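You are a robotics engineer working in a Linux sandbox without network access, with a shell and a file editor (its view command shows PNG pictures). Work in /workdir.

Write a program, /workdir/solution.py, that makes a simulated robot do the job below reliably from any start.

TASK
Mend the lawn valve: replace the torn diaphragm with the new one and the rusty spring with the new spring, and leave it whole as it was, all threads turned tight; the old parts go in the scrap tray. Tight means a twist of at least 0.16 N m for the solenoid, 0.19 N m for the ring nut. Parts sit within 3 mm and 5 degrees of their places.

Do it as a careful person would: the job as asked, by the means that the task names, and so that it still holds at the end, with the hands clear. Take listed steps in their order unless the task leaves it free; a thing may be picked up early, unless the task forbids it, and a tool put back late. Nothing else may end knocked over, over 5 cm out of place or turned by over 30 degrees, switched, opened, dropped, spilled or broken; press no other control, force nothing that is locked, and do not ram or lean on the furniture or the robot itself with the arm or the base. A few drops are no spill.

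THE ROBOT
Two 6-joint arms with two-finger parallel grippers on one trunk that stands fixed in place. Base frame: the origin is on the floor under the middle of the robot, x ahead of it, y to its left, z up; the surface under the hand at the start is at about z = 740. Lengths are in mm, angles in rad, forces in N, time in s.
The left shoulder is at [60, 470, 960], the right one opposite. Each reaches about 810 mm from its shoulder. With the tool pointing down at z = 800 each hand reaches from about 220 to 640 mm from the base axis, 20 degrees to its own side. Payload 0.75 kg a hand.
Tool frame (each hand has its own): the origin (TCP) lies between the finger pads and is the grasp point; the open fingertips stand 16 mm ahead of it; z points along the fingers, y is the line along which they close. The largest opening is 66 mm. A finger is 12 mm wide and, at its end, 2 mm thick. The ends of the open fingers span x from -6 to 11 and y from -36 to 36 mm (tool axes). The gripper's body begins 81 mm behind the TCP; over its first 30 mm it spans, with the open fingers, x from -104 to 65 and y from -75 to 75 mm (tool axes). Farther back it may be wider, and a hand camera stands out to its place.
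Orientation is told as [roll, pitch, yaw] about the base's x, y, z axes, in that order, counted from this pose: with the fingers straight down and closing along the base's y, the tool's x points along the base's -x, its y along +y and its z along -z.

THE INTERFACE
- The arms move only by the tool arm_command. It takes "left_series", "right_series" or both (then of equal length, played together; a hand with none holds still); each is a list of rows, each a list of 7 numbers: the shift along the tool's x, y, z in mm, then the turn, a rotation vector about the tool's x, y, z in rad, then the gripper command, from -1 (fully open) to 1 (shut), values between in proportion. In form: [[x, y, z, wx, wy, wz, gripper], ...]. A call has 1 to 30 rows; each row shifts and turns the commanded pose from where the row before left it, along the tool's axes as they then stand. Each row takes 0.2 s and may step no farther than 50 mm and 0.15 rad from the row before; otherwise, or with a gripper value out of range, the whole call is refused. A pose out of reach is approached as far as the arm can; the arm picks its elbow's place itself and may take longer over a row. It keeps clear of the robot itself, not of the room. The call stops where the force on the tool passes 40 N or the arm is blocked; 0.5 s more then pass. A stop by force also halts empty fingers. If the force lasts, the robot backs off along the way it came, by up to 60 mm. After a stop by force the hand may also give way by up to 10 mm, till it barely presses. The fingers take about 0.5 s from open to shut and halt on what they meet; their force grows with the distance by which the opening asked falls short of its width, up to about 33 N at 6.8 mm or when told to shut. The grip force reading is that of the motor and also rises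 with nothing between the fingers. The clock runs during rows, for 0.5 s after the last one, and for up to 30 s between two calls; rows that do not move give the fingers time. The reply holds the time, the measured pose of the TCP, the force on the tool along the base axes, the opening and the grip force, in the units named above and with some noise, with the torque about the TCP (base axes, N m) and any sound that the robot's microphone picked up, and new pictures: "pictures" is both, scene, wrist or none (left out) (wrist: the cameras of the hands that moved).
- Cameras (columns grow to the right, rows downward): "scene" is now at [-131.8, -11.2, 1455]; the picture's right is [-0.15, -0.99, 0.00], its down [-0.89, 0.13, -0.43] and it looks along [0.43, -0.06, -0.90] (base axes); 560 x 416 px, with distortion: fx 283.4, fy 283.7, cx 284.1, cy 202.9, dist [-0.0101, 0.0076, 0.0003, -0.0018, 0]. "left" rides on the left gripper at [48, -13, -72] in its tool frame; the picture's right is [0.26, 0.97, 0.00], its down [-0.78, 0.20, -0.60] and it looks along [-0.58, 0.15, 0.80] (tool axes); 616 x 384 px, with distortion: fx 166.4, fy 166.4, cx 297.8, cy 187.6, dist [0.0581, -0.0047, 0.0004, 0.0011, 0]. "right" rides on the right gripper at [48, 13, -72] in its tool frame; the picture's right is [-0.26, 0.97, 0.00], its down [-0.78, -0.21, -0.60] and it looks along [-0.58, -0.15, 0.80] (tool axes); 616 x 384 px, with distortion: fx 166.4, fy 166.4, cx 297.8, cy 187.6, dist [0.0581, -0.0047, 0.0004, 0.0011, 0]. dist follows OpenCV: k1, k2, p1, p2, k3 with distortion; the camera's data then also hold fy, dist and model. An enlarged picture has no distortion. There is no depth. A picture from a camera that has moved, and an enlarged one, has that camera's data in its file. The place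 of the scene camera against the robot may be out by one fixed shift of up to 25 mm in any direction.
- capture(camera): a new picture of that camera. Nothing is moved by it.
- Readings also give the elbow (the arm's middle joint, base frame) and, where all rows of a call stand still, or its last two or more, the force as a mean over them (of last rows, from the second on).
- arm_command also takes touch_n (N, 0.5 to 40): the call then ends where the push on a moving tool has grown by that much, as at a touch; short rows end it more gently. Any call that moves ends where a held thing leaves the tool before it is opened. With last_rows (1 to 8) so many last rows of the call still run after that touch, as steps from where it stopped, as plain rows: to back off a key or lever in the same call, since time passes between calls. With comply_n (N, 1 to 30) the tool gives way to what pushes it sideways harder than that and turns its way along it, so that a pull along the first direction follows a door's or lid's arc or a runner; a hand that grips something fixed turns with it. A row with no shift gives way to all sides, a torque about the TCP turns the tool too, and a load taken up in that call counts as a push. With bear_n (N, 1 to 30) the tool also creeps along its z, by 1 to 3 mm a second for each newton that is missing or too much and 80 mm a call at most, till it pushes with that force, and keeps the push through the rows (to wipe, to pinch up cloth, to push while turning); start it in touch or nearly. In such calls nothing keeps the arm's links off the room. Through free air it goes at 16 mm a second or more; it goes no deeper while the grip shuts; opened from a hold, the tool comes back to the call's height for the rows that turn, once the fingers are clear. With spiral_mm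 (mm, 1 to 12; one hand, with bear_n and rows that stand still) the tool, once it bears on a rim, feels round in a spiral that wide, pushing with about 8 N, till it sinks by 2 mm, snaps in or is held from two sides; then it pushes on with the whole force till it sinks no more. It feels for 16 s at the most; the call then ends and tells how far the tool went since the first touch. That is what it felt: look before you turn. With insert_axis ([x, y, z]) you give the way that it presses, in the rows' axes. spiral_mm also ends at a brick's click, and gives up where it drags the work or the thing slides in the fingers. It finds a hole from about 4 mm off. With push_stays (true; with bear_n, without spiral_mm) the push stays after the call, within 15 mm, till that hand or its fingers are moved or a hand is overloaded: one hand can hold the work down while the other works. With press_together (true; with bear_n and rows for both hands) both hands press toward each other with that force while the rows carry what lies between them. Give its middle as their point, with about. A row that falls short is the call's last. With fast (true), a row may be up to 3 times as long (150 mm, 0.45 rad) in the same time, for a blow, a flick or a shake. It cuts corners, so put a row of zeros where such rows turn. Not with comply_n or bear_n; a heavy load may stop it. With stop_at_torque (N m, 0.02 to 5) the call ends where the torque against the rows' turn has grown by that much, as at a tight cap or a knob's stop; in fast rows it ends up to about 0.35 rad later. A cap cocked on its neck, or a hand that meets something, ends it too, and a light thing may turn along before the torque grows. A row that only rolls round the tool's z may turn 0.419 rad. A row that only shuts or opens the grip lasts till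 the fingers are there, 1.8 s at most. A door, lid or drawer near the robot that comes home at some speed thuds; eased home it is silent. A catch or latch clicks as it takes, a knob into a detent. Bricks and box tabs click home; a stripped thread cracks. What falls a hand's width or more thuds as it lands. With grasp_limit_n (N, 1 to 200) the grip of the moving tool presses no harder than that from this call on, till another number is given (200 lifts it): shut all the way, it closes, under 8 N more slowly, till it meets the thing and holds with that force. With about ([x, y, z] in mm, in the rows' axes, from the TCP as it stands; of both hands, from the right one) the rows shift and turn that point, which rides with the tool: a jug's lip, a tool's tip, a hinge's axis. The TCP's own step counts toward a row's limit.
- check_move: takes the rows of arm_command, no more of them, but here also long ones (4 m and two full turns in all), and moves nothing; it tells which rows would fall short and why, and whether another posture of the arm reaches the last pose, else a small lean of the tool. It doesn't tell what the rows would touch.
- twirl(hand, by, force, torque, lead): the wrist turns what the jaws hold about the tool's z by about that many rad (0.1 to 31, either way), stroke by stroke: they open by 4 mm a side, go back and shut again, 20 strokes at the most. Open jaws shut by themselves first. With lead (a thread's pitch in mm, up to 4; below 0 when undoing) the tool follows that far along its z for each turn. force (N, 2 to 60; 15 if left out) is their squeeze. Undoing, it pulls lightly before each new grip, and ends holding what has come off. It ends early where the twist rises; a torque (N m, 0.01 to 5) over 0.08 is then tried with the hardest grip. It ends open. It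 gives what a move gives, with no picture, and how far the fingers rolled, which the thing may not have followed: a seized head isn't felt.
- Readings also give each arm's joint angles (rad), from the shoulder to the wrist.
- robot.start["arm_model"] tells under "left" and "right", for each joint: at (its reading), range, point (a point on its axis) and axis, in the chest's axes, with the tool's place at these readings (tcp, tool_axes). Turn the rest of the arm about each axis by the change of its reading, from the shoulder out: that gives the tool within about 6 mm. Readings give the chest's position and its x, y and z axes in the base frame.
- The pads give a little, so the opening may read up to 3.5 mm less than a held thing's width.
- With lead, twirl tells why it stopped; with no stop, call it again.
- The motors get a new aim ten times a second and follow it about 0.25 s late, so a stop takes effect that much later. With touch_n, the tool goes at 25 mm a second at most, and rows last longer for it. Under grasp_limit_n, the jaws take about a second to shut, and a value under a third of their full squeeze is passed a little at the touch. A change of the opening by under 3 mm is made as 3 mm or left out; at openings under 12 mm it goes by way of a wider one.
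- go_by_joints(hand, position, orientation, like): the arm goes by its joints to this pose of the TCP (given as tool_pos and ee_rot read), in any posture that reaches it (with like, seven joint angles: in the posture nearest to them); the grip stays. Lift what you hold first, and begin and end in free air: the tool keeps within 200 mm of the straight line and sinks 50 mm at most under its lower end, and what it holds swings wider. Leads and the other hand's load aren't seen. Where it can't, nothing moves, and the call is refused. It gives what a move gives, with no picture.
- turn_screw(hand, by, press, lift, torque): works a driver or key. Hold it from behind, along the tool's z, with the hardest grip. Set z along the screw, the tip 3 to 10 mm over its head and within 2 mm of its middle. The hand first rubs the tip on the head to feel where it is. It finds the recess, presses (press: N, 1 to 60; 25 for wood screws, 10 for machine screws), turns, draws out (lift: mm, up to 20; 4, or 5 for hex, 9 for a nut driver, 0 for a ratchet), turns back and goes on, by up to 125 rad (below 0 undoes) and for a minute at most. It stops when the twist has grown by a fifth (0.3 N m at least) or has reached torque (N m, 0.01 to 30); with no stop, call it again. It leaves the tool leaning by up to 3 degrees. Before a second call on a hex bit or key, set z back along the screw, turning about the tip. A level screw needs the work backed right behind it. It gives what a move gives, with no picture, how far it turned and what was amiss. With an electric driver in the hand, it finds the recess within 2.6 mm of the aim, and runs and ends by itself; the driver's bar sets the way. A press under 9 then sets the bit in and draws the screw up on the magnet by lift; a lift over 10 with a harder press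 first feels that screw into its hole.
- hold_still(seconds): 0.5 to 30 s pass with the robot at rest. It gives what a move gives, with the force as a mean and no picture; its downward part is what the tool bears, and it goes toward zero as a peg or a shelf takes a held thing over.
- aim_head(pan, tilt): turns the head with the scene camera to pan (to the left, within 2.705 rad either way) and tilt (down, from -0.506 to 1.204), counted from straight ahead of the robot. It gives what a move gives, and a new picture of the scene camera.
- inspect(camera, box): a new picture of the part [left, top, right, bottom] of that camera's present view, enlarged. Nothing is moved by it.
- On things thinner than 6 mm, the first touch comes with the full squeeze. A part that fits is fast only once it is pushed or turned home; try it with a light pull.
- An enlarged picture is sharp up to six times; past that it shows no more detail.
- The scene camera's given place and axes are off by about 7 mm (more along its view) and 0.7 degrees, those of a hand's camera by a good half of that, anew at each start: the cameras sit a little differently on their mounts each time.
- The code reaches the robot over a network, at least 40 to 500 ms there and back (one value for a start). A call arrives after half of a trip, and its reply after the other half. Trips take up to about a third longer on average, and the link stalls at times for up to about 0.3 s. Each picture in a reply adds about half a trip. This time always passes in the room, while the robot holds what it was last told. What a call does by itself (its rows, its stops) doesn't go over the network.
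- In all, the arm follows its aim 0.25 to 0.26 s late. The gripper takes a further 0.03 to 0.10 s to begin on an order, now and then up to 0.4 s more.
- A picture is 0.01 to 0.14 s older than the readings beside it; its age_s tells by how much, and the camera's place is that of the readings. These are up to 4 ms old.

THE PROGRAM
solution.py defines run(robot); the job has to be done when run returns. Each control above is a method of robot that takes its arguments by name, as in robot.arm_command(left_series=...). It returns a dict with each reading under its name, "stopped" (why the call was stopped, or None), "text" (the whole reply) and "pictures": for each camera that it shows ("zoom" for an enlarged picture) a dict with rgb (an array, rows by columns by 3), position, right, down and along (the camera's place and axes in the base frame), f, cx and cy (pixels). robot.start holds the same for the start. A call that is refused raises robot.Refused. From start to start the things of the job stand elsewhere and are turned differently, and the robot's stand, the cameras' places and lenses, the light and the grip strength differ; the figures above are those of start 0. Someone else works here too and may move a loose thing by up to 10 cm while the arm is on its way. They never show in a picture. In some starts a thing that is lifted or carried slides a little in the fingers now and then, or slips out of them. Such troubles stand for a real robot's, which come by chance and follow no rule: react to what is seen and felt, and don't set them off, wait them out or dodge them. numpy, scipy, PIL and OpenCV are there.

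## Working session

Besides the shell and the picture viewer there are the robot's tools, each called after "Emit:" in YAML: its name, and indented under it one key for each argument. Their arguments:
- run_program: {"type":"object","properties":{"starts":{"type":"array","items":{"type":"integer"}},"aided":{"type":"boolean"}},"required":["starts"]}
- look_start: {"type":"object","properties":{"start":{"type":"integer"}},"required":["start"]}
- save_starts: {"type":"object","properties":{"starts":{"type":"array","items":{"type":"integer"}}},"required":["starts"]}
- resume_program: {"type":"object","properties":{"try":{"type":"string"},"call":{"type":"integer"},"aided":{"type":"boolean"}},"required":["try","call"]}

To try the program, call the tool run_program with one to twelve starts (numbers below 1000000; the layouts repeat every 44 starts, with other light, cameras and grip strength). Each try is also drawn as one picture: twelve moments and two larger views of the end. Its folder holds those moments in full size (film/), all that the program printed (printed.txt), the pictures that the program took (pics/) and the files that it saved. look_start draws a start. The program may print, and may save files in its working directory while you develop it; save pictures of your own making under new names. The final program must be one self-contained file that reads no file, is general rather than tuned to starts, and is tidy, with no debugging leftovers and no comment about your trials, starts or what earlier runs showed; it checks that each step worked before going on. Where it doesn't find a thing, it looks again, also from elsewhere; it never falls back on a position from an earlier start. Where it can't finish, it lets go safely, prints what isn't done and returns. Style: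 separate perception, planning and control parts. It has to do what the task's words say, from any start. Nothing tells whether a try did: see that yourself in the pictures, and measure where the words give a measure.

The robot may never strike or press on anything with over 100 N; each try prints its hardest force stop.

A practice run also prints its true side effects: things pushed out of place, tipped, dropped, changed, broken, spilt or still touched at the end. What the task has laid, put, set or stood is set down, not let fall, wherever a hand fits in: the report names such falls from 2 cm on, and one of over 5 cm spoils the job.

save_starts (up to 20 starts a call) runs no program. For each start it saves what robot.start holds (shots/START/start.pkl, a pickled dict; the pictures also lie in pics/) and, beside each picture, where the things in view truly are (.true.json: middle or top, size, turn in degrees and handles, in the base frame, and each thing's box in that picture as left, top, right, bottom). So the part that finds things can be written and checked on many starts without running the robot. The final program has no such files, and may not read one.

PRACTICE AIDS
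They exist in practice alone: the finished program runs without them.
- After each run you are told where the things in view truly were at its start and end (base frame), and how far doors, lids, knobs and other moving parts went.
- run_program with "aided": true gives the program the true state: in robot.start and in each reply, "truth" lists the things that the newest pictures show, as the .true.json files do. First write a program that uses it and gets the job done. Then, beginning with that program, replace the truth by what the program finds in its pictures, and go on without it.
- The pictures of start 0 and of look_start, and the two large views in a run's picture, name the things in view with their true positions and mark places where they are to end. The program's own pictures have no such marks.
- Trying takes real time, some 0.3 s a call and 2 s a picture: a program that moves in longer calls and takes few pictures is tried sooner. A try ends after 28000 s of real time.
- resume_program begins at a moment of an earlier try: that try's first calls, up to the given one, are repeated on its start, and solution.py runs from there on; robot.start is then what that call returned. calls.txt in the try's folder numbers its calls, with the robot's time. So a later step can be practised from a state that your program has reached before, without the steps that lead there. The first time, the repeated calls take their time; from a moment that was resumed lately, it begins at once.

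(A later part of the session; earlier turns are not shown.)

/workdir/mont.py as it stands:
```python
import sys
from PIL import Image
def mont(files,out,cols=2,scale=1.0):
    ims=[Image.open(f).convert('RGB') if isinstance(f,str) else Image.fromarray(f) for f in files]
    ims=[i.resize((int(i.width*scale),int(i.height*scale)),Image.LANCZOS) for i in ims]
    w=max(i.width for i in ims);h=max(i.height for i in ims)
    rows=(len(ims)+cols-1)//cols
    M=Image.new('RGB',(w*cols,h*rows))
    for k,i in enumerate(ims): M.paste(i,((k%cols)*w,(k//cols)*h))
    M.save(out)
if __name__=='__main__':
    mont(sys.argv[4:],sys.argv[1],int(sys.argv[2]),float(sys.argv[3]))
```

```bash
cd /workdir/runs/020_start0 && head -70 log.txt | cut -c1-220; sed -n 25,50p calls.txt | cut -c1-150
```

```text
[   0    0] #### step 0 find the valve
[   4    7] whole [317.3 -22.7 752.7] tilt [-0.  -1.5] share 0.95 T[305, -13, 775] y-59.0 t0
[   4    7] > introduce right 
[   8   12]  whole [309.6  -2.5 742. ] tilt [ 1.4 -1.5] share 1.00 T[305, -13, 775] y-59.0 t0
[  14   22] > introduce left 
[  19   28]  whole [326.1   0.5 732.7] tilt [ 3.1 -3.5] share 0.97 T[305, -13, 775] y-59.0 t0
[  25   35] === stash 1 at call 25
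[  25   35] #### step 1 find the spares and the scrap tray
[  25   35] > find new diaphragm
[  29   42]  fit_part new diaphragm 1 [430.3 167.8 746.3] d [ 4.3  1.8 -5. ] tilt [ 0.2 -0.8] share 1.00 132 T[427, 162, 750] y12.0 t0
[  29   42] > find new spring
[  32   45]  fit_part new spring 1 [444.6 220.1 749.1] d [-5.4 -1.9 -4.2] tilt [ 38.3 -86.5] share 0.38 64 T[284, 215, 760] y-118.0 t0
[  33   45]  fit_part new spring 1 [534.  -12.2 761.8] d [12.  -6.2  8.5] tilt [-98.4 -34.8] share 0.42 64 T[284, 215, 760] y-118.0 t0
[  34   45]  fit_part new spring 1 [ 601.  -276.7  744.3] d [-13.    7.3  -9.1] tilt [ 37.6 -80.5] share 0.20 64 T[284, 215, 760] y-118.0 t0
[  36   45]  fit_part new spring 1 [444.4 220.6 749.4] d [-5.6 -1.4 -4. ] tilt [-0.  0.] share 0.34 64 T[284, 215, 760] y-118.0 t0
[  37   45]  fit_part new spring 1 [234.4 154.7 753.1] d [ 2.4 -5.3 -0.2] tilt [97.  -9.4] share 0.44 57 T[284, 215, 760] y-118.0 t0
[  38   45]  fit_part new spring 1 [614.  566.  753.4] d [0. 0. 0.] tilt [0. 0.] share 0.00 0 T[284, 215, 760] y-118.0 t0
[  40   45]  fit_part new spring 1 [ 222.  -576.5  743. ] d [-10.   13.5 -10.4] tilt [-3.6 92.9] share 0.23 26 T[284, 215, 760] y-118.0 t0
[  41   45]  fit_part new spring 1 [ 325.9 -287.3  748.1] d [ 1.9 -1.3 -5.2] tilt [ -22. -122.] share 0.83 64 T[284, 215, 760] y-118.0 t0
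[  41   45] > find_tray
[  45   56] === stash 2 at call 45
[  45   56] #### step 2 take the measure of the valve
[  47   60] plate [304.1  -9.6 741.9] d [ 0.2 -1.6] yaw 118.8 share 0.00 12 T[305, -13, 775] y-59.0 t0
[  47   60] > find_valve
[  51   64]  plate [527.8 662.  741.9] d [-4.2 18. ] yaw 66.5 share 0.14 106 T[305, -13, 775] y-59.0 t0
[  52   64]  plate [472.5 631.9 741.9] d [ 0.5 15.9] yaw 1.6 share 0.71 66 T[305, -13, 775] y-59.0 t0
[  54   67] plate [475.  631.7 741.9] d [ 2.5 -0.2] yaw 1.5 share 0.71 66 T[305, -13, 775] y-59.0 t0
[  72   90] TROUBLE in settle the left hand did not get within [413.4 719.  -63.5] mm of its place
[  74   92] plate [484.  630.  741.9] d [ 9.  -1.7] yaw 1.5 share 0.00 0 T[305, -13, 775] y-59.0 t0
[  74   92] > find_valve
[  78   95]  plate [534.1 685.7 741.9] d [ 6.1 37.7] yaw 67.9 share 0.15 106 T[305, -13, 775] y-59.0 t0
[  79   95]  plate [301.   -7.1 741.9] d [1.  0.9] yaw 120.1 share 1.00 36 T[305, -13, 775] y-59.0 t0
[  81   98] plate [301.2  -7.5 741.9] d [ 0.2 -0.3] yaw 120.0 share 0.97 35 T[305, -13, 775] y-59.0 t0
[ 100  122] TROUBLE in settle the left hand did not get within [238.4  72.6 -88.7] mm of its place
[ 103  128] plate [304.7 -14.1 741.9] d [ 3.5 -6.6] yaw 120.6 share 1.00 33 T[305, -13, 775] y-59.0 t0
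[ 121  156] TROUBLE in settle the left hand did not get within [231.1  52.9 -52.8] mm of its place
[ 123  161] plate [304.  -12.8 741.9] d [-0.6  1.4] yaw 120.7 share 1.00 32 T[305, -13, 775] y-59.0 t0
[ 141  189] TROUBLE in settle the left hand did not get within [218.3  62.2 -56.9] mm of its place
[ 141  189] 555, in attempt
    return action(*arguments)
  File "solution.py", line 1644, in g
    try: r=f(self,*a,**k)
           ~^^^^^^^^^^^^^
  File "solution.py", line 1240, in sight_worker
    hand.settle(Pose(bench.valve.at(UP * (VALVE_HEIGHT + 34)), hand.pose().R), 3, 3)
    ~~~~~~~~~~~^^^^^^^^^^^^^^^^^^^^^^^^^^^^^^^^^^^^^^^^^^^^^^^^^^^^^^^^^^^^^^^^^^^^^
  File "solution.py", line 1644, in g
    try: r=f(self,*a,**k)
           ~^^^^^^^^^^^^^
  File "solution.py", line 891, in settle
    raise Trouble(f'the {self.side} hand did not get within {np.round(wanted - self.pose().at(point), 1)} mm of its place')
<run_path>.Trouble: the left hand did not get within [218.3  62.2 -56.9] mm of its place

25 35.1 s capture
26 40.5 s arm_command
27 42.0 s aim_head
28 42.6 s inspect
29 43.4 s inspect
30 45.1 s aim_head
31 45.8 s inspect
32 46.6 s inspect
33 47.4 s inspect
34 48.1 s inspect
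35 48.9 s inspect
36 49.6 s inspect
37 50.5 s inspect
38 51.4 s inspect
39 52.1 s inspect
40 52.9 s inspect
41 53.7 s inspect
42 55.5 s aim_head
43 56.2 s inspect
44 57.0 s inspect
45 57.9 s inspect
46 60.0 s arm_command
47 60.4 s inspect
48 62.4 s arm_command
49 63.8 s arm_command
50 64.2 s capture
```

View /workdir/runs/020_start0/film.png

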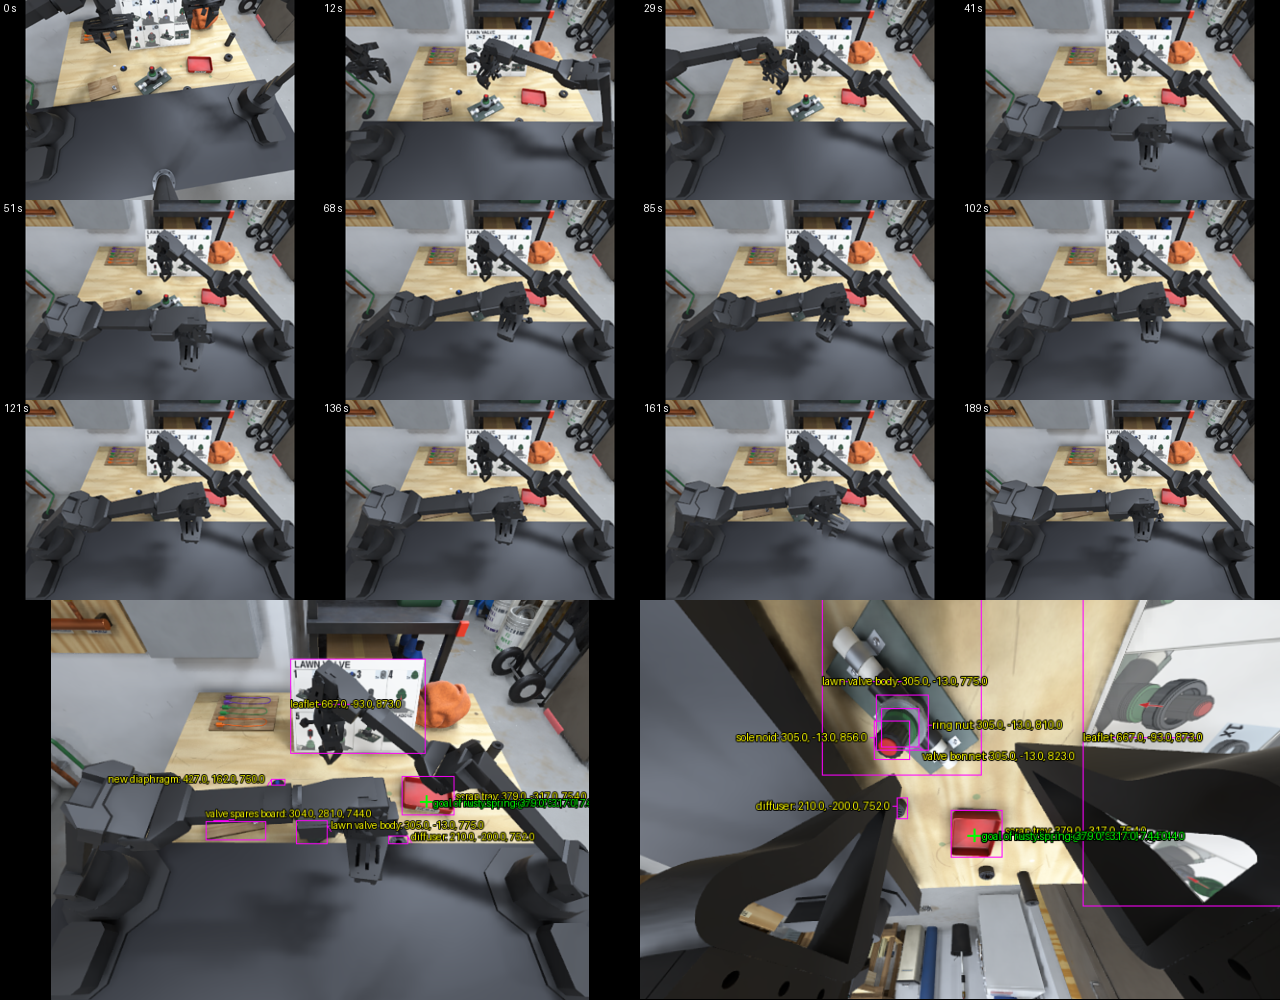

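```bash
cd /workdir/runs/020_start0 && python3 ../../mont.py ../../view/a.png 3 0.8 z_0047_plate0.jpg z_0052_plate0.jpg z_0041_new_spring0.jpg z_0032_new_spring0.jpg pics/031_zoom.png pics/035_zoom.png; ls pics | head -40 | tr '\n' ' '
```

```text
000_left.json 000_left.png 000_right.json 000_right.png 000_scene.json 000_scene.png 004_scene.json 004_scene.png 005_zoom.json 005_zoom.png 009_zoom.json 009_zoom.png 010_zoom.json 010_zoom.png 012_right.json 012_right.png 015_right.json 015_right.png 017_right.json 017_right.png 022_zoom.json 022_zoom.png 023_zoom.json 023_zoom.png 026_left.json 026_left.png 028_left.json 028_left.png 031_left.json 031_left.png 034_scene.json 034_scene.png 035_zoom.json 035_zoom.png 036_zoom.json 036_zoom.png 037_scene.json 037_scene.png 038_zoom.json 038_zoom.png Traceback (most recent call last):
  File "/workdir/runs/020_start0/../../mont.py", line 12, in <module>
    mont(sys.argv[4:],sys.argv[1],int(sys.argv[2]),float(sys.argv[3]))
    ~~~~^^^^^^^^^^^^^^^^^^^^^^^^^^^^^^^^^^^^^^^^^^^^^^^^^^^^^^^^^^^^^^
  File "/workdir/runs/020_start0/../../mont.py", line 4, in mont
    ims=[Image.open(f).convert('RGB') if isinstance(f,str) else Image.fromarray(f) for f in files]
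         ~~~~~~~~~~^^^
    fp = builtins.open(filename, "rb")
FileNotFoundError: [Errno 2] No such file or directory: 'pics/031_zoom.png'
```

View /workdir/view/a.png

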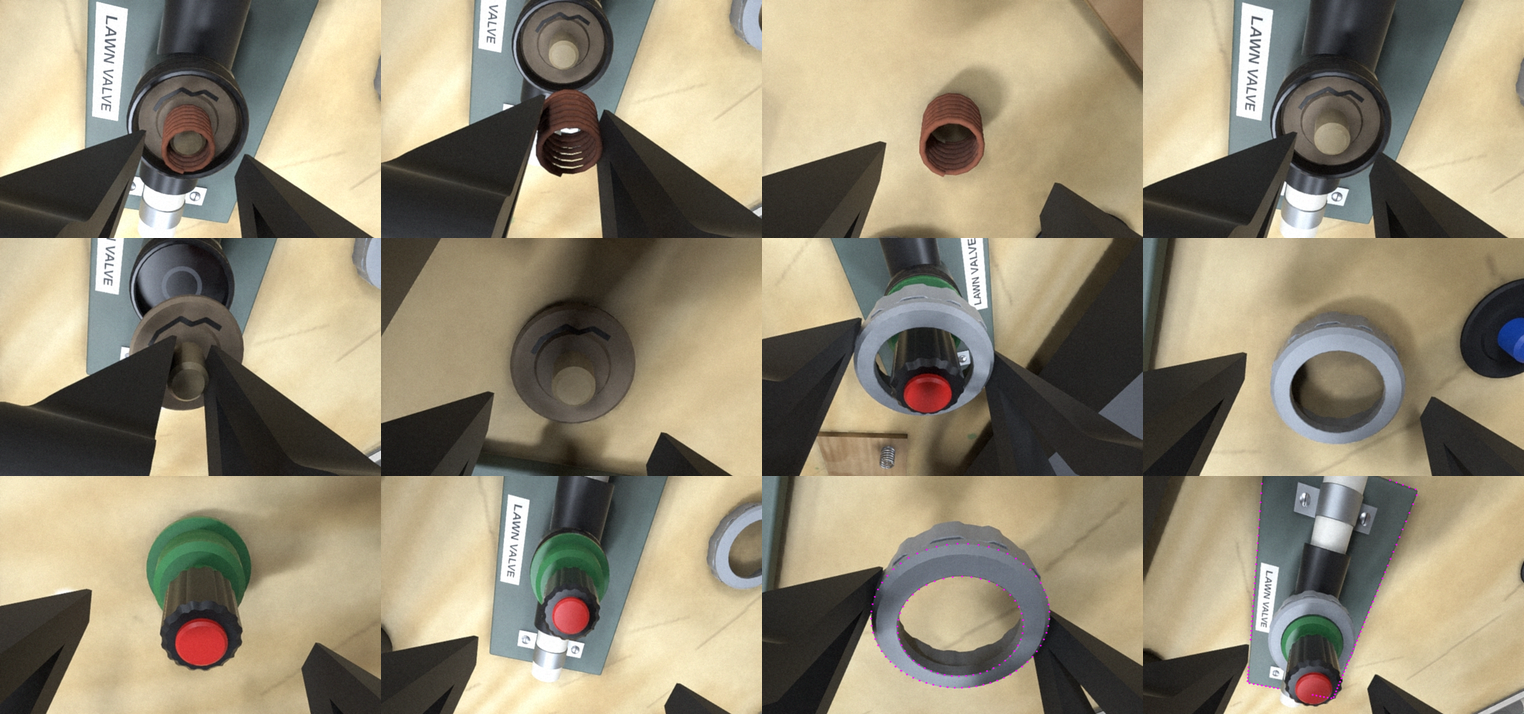

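```bash
cd /workdir && wc -l src/*.py dev/*.py && cat src/a_geometry.py src/e_control.py
```

```text
   112 src/a_geometry.py
   250 src/b_fit.py
   152 src/c_shapes.py
   108 src/d_find.py
   344 src/e_control.py
   121 src/f_plan.py
   488 src/g_job.py
    13 dev/an1.py
    10 dev/an10.py
    19 dev/an11.py
    11 dev/an12.py
    29 dev/an13.py
    15 dev/an14.py
    51 dev/an2.py
     9 dev/an3.py
    35 dev/an4.py
    38 dev/an5.py
    25 dev/an6.py
     7 dev/an7.py
    10 dev/an8.py
    16 dev/an9.py
    42 dev/base.py
   111 dev/dbg.py
    21 dev/e1.py
    11 dev/e10.py
    24 dev/e11.py
    23 dev/e12.py
    19 dev/e2.py
    15 dev/e3.py
    27 dev/e4.py
    20 dev/e5.py
    21 dev/e6.py
    30 dev/e7.py
    23 dev/e8.py
    25 dev/e9.py
    23 dev/kin.py
    61 dev/lib.py
    21 dev/off.py
     2 dev/r0.py
    15 dev/viz.py
  2397 total
"""Mend a lawn valve: swap its diaphragm and spring, close it tight, scrap the old parts."""
import copy
from collections import namedtuple

import cv2
import numpy as np
from scipy.spatial.transform import Rotation

# ======================================================================== geometry
# Lengths are in mm, angles in rad.

UP = np.array([0.0, 0.0, 1.0])
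TOOL_DOWN = np.diag([-1.0, 1.0, -1.0])


def turn(vector):
    return Rotation.from_rotvec(vector).as_matrix()


def turn_vector(matrix):
    return Rotation.from_matrix(matrix).as_rotvec()


def unit(v):
    v = np.asarray(v, float)
    return v / np.maximum(np.linalg.norm(v, axis=-1, keepdims=True), 1e-12)


def norm(v):
    return float(np.linalg.norm(v))


def angle_between(a, b):
    return float(np.arccos(np.clip(unit(a) @ unit(b), -1, 1)))


def swing(a, b):
    """The smallest rotation that takes direction a to direction b."""
    return turn(unit(np.cross(a, b)) * angle_between(a, b))


def wrap(angle, period=2 * np.pi):
    return (angle + period / 2) % period - period / 2


def heading(angle):
    return np.array([np.cos(angle), np.sin(angle), 0.0])


def pointing_down(yaw):
    return turn(UP * yaw) @ TOOL_DOWN


def ramp(value, start, end):
    return np.clip((value - start) / (end - start), 0, 1)


def corners(middle, half):
    return middle + np.array([[x, y, z] for x in (-1, 1) for y in (-1, 1) for z in (-1, 1)]) * half


def at_height(place, z):
    return np.array([place[0], place[1], z], float)


def apart(a, b):
    """Distance on the level."""
    return np.linalg.norm((np.asarray(a) - b)[..., :2], axis=-1)


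def tipped(tilt, toward):
    """Axes whose z leans toward a heading and whose y stays level."""
    return turn(UP * toward) @ turn([0, tilt, 0])


class Pose:
    """A place p with axes R (columns)."""

    def __init__(self, p, R=None):
        self.p = np.array(p, float)
        self.R = np.eye(3) if R is None else np.array(R, float)

    def __matmul__(self, other):
        return Pose(self.at(other.p), self.R @ other.R)

    def at(self, points):
        return np.asarray(points, float) @ self.R.T + self.p

    def local(self, points):
        return (np.asarray(points, float) - self.p) @ self.R

    def inverse(self):
        return Pose(-self.p @ self.R, self.R.T)

    def shifted(self, by):
        return Pose(self.p + by, self.R)

    @property
    def axis(self):
        return self.R[:, 2]

    @property
    def yaw(self):
        return float(np.arctan2(self.R[1, 0], self.R[0, 0]))

    @property
    def tilt(self):
        return angle_between(self.axis, UP)


def upright(pose):
    return Pose(pose.p, turn(UP * pose.yaw))


# ======================================================================== control: one arm with its hand and camera

DECK = block([-400, -720, 0], [185, 720, 830])     # the robot's own body
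PAD = np.array([2.0, 0.0, 11.0])                   # the point of the tool that a grip is centred on
Hold = namedtuple('Hold', 'part pose')             # a part in the fingers, with its pose in the tool's axes


class Trouble(Exception):
    """A step did not work."""


class Chain:
    """Kinematics of one arm as its motors read it: waist, shoulder, elbow, forearm, wrist pitch, wrist roll."""
    JOINTS = [0, 1, 3, 4, 5, 6]

    def __init__(self, model, chest):
        self.zero = np.array(model['at'])[self.JOINTS]
        self.limits = np.array(model['range'])[self.JOINTS]
        self.points = chest.at(np.array(model['point'])[self.JOINTS])
        self.axes = unit(np.array(model['axis'])[self.JOINTS]) @ chest.R.T
        u, _, v = np.linalg.svd(np.array(model['tool_axes']).T)
        self.tool = chest @ Pose(model['tcp'], u @ v)
        self.shoulder = self.points[1]
        self.span = norm(self.points[2] - self.shoulder) + norm(self.points[4] - self.points[2])
        self.hand = norm(self.tool.p - self.points[4])

    def forward(self, q):
        """The tool's pose and the joints' axes and points."""
        link, axes, points = Pose(np.zeros(3)), [], []
        for axis, point, rotation in zip(self.axes, self.points, turn(self.axes * (q - self.zero)[:, None])):
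            axes.append(link.R @ axis)
            points.append(link.at(point))
            link = link @ Pose(point - rotation @ point, rotation)
        return link @ self.tool, np.array(axes), np.array(points)

    def jacobian(self, q):
        tool, axes, points = self.forward(q)
        return np.hstack([np.cross(axes, tool.p - points), axes]).T

    def solve(self, goal, q, pose_at=None):
        """The joint angles near q that bring the tool (or what pose_at makes of the angles) to the goal."""
        scale = np.array([1, 1, 1, 200, 200, 200.0])
        for _ in range(50):
            pose = pose_at(q) if pose_at else self.forward(q)[0]
            miss = np.r_[goal.p - pose.p, turn_vector(goal.R @ pose.R.T)] * scale
            slope = self.jacobian(q) * scale[:, None]
            step = np.linalg.solve(slope.T @ slope + 4 * np.eye(6), slope.T @ miss)
            q = q + step * min(1.0, 0.3 / max(np.abs(step).max(), 1e-9))
            q[2] = max(q[2], 0.22)
            if np.abs(step).max() < 2e-5:
                break
        return q


class Link:
    """The robot, with its latest readings."""

    def __init__(self, robot):
        self.robot, self.readings = robot, robot.start

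    def call(self, name, **arguments):
        reply = getattr(self.robot, name)(**arguments)
        if 'left_tool_pos' in reply:
            self.readings = reply
        return reply


class Head:
    """The scene camera; shift is the error of its place."""

    def __init__(self, link):
        self.link, self.shift = link, np.zeros(3)
        self.picture = link.readings['pictures']['scene']

    def view_of(self, picture):
        view = View(picture, camera_pose(picture).shifted(self.shift))
        view.blockers = [DECK]
        return view

    def aim(self, pan, tilt):
        self.picture = self.link.call('aim_head', pan=pan, tilt=tilt)['pictures']['scene']
        return self.view_of(self.picture)

    def look(self, points, margin=2):
        box = box_around(self.view_of(self.picture), points, margin)
        return self.view_of(self.link.call('inspect', camera='scene', box=box)['pictures']['zoom'])


class Hand:
    """Poses given to and by a Hand are its readings, corrected by what its camera has seen."""
    # How far a joint's aim has to turn back before the joint follows, and how far it may lead the joint.
    SLACK = np.array([0.006, 0.022, 0.009, 0.005, 0.006, 0.009])
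    LEAD = np.array([[-0.018, -0.05, -0.02, -0.03, -0.025, -0.025], [0.018, 0.022, 0.035, 0.03, 0.025, 0.025]])
    SPARE_REACH = 3.0
    ROLL_END = 2.75

    def __init__(self, link, side):
        self.link, self.side = link, side
        start = link.readings
        self.chain = Chain(start['arm_model'][side], Pose(start['chest position'], np.array(start['chest axes']).T))
        self.raw_camera = start['pictures'][side]
        s = 1 if side == 'left' else -1
        self.nominal_mount = camera_pose({
            'position': [48.3, -12.8 * s, -72.4], 'right': [0.256 * s, 0.9667, 0],
            'down': [-0.7757, 0.2055 * s, -0.5968], 'along': [-0.5768, 0.1528 * s, 0.8024]})
        self.mount = self.nominal_mount
        self.camera_bias = self.read().p - (camera_pose(self.raw_camera) @ self.mount.inverse()).p
        self.twist = np.zeros(2)       # error of the read orientation about the forearm and the wrist's pitch axis
        self.shift = np.zeros(3)       # error of the read place
        self.opening = OPEN
        self.hold = None
        self.resync()

    # ---- state

    def reading(self, name):
        return self.link.readings[f'{self.side}_{name}']

    def read(self):
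        return Pose(self.reading('tool_pos'), Rotation.from_euler('xyz', self.reading('ee_rot')).as_matrix() @ TOOL_DOWN)

    @property
    def width(self):
        return float(self.reading('gripper_width'))

    def joints(self, read=None):
        return self.chain.solve(read or self.read(), np.array(self.reading('joint angles'))[Chain.JOINTS])

    def pose_at(self, q):
        tool, axes, _ = self.chain.forward(q)
        return Pose(tool.p + self.shift, turn(self.twist @ axes[3:5]) @ tool.R)

    def pose(self):
        return self.pose_at(self.joints())

    def resync(self):
        """Start afresh from where the arm is, after the robot has set its aim by itself."""
        self.aim, self.way = self.joints(), np.zeros(6)

    def level_by(self, axis):
        """Correct the read orientation so that a direction, seen in a thing that stands upright, points up."""
        axes = self.chain.forward(self.joints())[1][3:5]
        self.twist = self.twist + np.linalg.solve(axes[:, :2].T, turn_vector(swing(axis, UP))[:2])

    # ---- reach

    @property
    def shoulder(self):
        return self.chain.shoulder + self.shift

    def bearing(self, place):
        return float(np.arctan2(*(np.asarray(place) - self.shoulder)[1::-1]))

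    def down(self, place, roll=0.0):
        """The tool pointing down at a place, the camera toward the shoulder unless rolled."""
        return Pose(place, pointing_down(self.bearing(place) + roll))

    def spare_reach(self, pose):
        outward = heading(self.bearing(pose.p))
        error = turn(self.twist @ [outward, np.cross(UP, outward)])
        return self.chain.span - norm(pose.p - self.chain.hand * error.T @ pose.axis - self.shoulder) - self.SPARE_REACH

    def within_reach(self, pose, point=PAD):
        """The pose, leaned outward about a point of the tool as little as the arm's length demands."""
        pivot, across = pose.at(point), np.cross(heading(self.bearing(pose.p)), UP)
        for lean in np.arange(0, 1.0, 0.005):
            rotation = turn(across * lean)
            leaned = Pose(pivot + rotation @ (pose.p - pivot), rotation @ pose.R)
            if self.spare_reach(leaned) > 0:
                return leaned
        raise Trouble(f'the {self.side} hand cannot reach {np.round(pose.p)}')

    def joints_for(self, pose):
        q = self.joints()
        q[0] += wrap(self.bearing(pose.p) - self.bearing(self.pose_at(q).p)) * self.chain.axes[0][2]
        q = self.chain.solve(pose, q, self.pose_at)
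        q[5] = wrap(q[5])
        return np.clip(q, self.chain.limits[:, 0] + 0.02, self.chain.limits[:, 1] - 0.02)

    def can_take(self, *poses):
        """Whether the arm gets through these poses in an easy posture, clear of the robot's own body."""
        rows, last = [], self.aim
        for pose in map(self.within_reach, poses):
            q = self.joints_for(pose)
            if norm(self.pose_at(q).p - pose.p) > 2 or abs(q[3]) > 1.4 or q[4] < 0.2 or abs(q[5]) > self.ROLL_END:
                return False
            rows, last = rows + self.rows_between(last, q, 150, 0.9), q
        return 'every row is in reach' in self.link.call('check_move', **{f'{self.side}_series': rows[:30]})

    # ---- moving

    def send(self, rows, may_stop=False, **options):
        for first in range(0, len(rows), 30):
            stopped = self.link.call('arm_command', **{f'{self.side}_series': rows[first:first + 30]}, **options)['stopped']
            if stopped:
                self.resync()
            if self.hold and self.width < self.hold.part.width - 5:
                part, self.hold = self.hold.part, None
                raise Trouble(f'the {part.name} slipped out of the fingers')
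            if stopped and not may_stop:
                raise Trouble(f'the {self.side} arm was stopped: {stopped}')
            if stopped:
                return False
        return True

    def row(self, shift=(0, 0, 0), rotation=(0, 0, 0)):
        return [float(v) for v in (*shift, *rotation, np.clip(1 - 2 * self.opening / OPEN, -1, 1))]

    def rows_between(self, first, second, step, turn_step):
        """Rows along the straight line between the poses at two sets of joint angles."""
        start, end = self.chain.forward(first)[0], self.chain.forward(second)[0]
        turned = max(norm(turn_vector(start.R.T @ end.R)), 1.2 * abs(second[5] - first[5]), np.abs(second - first).max())
        count = int(max(norm(end.p - start.p) / step, turned / turn_step)) + 1
        rows, last = [], start
        for part in np.arange(1, count + 1) / count:
            pose = Pose(start.p + part * (end.p - start.p), self.chain.forward(first + part * (second - first))[0].R)
            rows.append(self.row(last.local(pose.p), turn_vector(last.R.T @ pose.R)))
            last = pose
        return rows

    def rows_to(self, aim, step=30.0):
        rows, self.aim = self.rows_between(self.aim, aim, step, min(0.12, step / 150)), aim
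        return rows

    def nudge(self, change, least=0.0015, step=30.0):
        """Turn the joints by so much from where they are, taking up each one's slack."""
        q, moving = self.joints(), np.abs(change) > least
        way = np.where(moving, np.sign(change), self.way)
        aim = q + np.clip(self.aim - q + (way - self.way) * self.SLACK / 2, *self.LEAD) + change * moving
        aim[2] = max(aim[2], 0.26)
        self.way = way
        self.send(self.rows_to(aim, step))

    def move(self, pose, step=30.0):
        self.nudge(self.joints_for(self.within_reach(pose)) - self.joints(), step=step)

    def roll(self, by, rate=0.4, **options):
        """Turn the tool about its own z, with the last joint alone."""
        count = int(abs(by) / rate) + 1
        self.aim = self.aim - [0, 0, 0, 0, 0, by]
        return self.send([self.row(rotation=(0, 0, by / count))] * count, **options)

    def roll_to(self, angle):
        self.roll(self.aim[5] - angle)

    def trim(self, miss, point):
        """Shift a point of the tool a little on the level with the wrist, whose joints stick least."""
        q = self.joints()
        _, axes, points = self.chain.forward(q)
        slope = np.cross(axes[3:5], self.pose_at(q).at(point) - self.shift - points[3:5])[:, :2].T
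        self.nudge(np.r_[0, 0, 0, np.linalg.solve(slope, miss[:2]), 0], 0.0012, 10)

    def settle(self, pose, across=0.7, along=1.5, point=PAD):
        """Bring a point of the tool to where it is in this pose, within these bounds on the level and in height."""
        pose = self.within_reach(pose, point)
        goal, wanted = self.joints_for(pose), pose.at(point)
        for attempt in range(18):
            now, ease = self.pose(), max(1.0, attempt / 7)
            miss = (wanted - now.at(point)) / ease
            placed = abs(miss[2]) < along and angle_between(pose.axis, now.axis) < 0.025 * ease
            if placed and norm(miss[:2]) < across:
                return
            if placed and norm(miss[:2]) < 4:
                self.trim(miss * ease, point)
            else:
                self.nudge(goal - self.joints(), 0.003, 12)
        raise Trouble(f'the {self.side} hand did not get within {np.round(wanted - self.pose().at(point), 1)} mm of its place')

    def lower(self, pose, point, steer=0.0):
        """Let a point of the tool down in short steps to where it is in this pose, or till something bears it.

        It is kept over that place for the first steer mm. Returns how far above it the point has stayed."""
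        wanted, start, owed = pose.at(point), self.pose().at(point)[2], 0.0
        free_lead = self.aim - self.joints()
        for _ in range(40):
            before = self.pose().at(point)
            if before[2] - wanted[2] < 0.7 or owed > 6.5:
                break
            steering = start - before[2] < steer and owed < 3
            if steering and apart(before, wanted) > 0.9:
                self.trim(wanted - before, point)
            here, step = self.pose(), min(3.0, before[2] - wanted[2] + 1)
            if owed < 1.5:
                free_lead = self.aim - self.joints()
            self.nudge(self.joints_for(self.within_reach(here.shifted(-UP * step), point)) - self.joints(), 0.0005, 10)
            owed = max(0.0, 0.8 * owed + step - (here.at(point) - self.pose().at(point))[2])
        if owed > 3:
            self.send(self.rows_to(self.joints() + free_lead, 10))
        return self.pose().at(point)[2] - wanted[2]

    def grip(self, opening, force=None):
        """Move the fingers, with each joint's aim taken back to the middle of its slack, where it does not creep."""
        aim, self.way = self.aim - self.way * self.SLACK / 2, np.zeros(6)
        rows = self.rows_to(aim)
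        self.opening = opening
        self.send(rows + [self.row()] * 2, **({'grasp_limit_n': force} if force else {}))
        return self.width

    # ---- seeing

    def look(self, points=None, margin=2):
        """A picture from the hand's camera: all it sees, or an enlargement of the part that holds these points."""
        if points is None:
            picture = self.link.call('capture', camera=self.side)['pictures'][self.side]
        else:
            box = box_around(View(self.raw_camera, self.pose() @ self.mount), points, margin)
            picture = self.link.call('inspect', camera=self.side, box=box)['pictures']['zoom']
        view = View(picture)
        view.joints = self.joints((view.camera @ self.nominal_mount.inverse()).shifted(self.camera_bias))
        return self.place_view(view)

    def place_view(self, view):
        """Set where one of its pictures was taken from, by all that the hand knows of its errors now."""
        view.tool = self.pose_at(view.joints)
        view.camera = view.tool @ self.mount
        view.blockers = [hull.placed(view.tool) for hull in finger_hulls(self.width)] + [DECK]
        return view

    def calibrate(self):
        """Find how the camera sits on its mount from where it sees the fingertips."""
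        shape = finger_shape(self.width)
        view = self.look(self.pose().at(shape(None).points), margin=12)
        view.blockers = []
        found = fit([view], shape, slide(view, shape, view.tool, 10), (4, 2, 1, 0.6), 5.0, 0.007, 0.007)
        if found.share > 0.8:
            self.mount = found.pose.inverse() @ view.camera
        return found.share > 0.8

    def sight_in(self, seen, true):
        """Turn the camera about the fingertips so that what it saw at one point of the tool's axes lies at another."""
        tips = UP * FINGER_END
        rotation = swing(seen - tips, true - tips)
        self.mount = Pose(tips - rotation @ tips, rotation) @ self.mount


def box_around(view, points, margin):
    """The part of a picture that holds the points, no smaller than what can be enlarged sharply."""
    pixels = view.project(points).reshape(-1, 2).clip(0, view.size - 1)
    low, high = pixels.min(0) - margin, pixels.max(0) + margin
    half = np.minimum(np.maximum((high - low) / 2, view.size / 12), view.size / 2)
    middle = ((low + high) / 2).clip(half, view.size - half)
    return [int(round(v)) for v in (*(middle - half), *(middle + half))]
```

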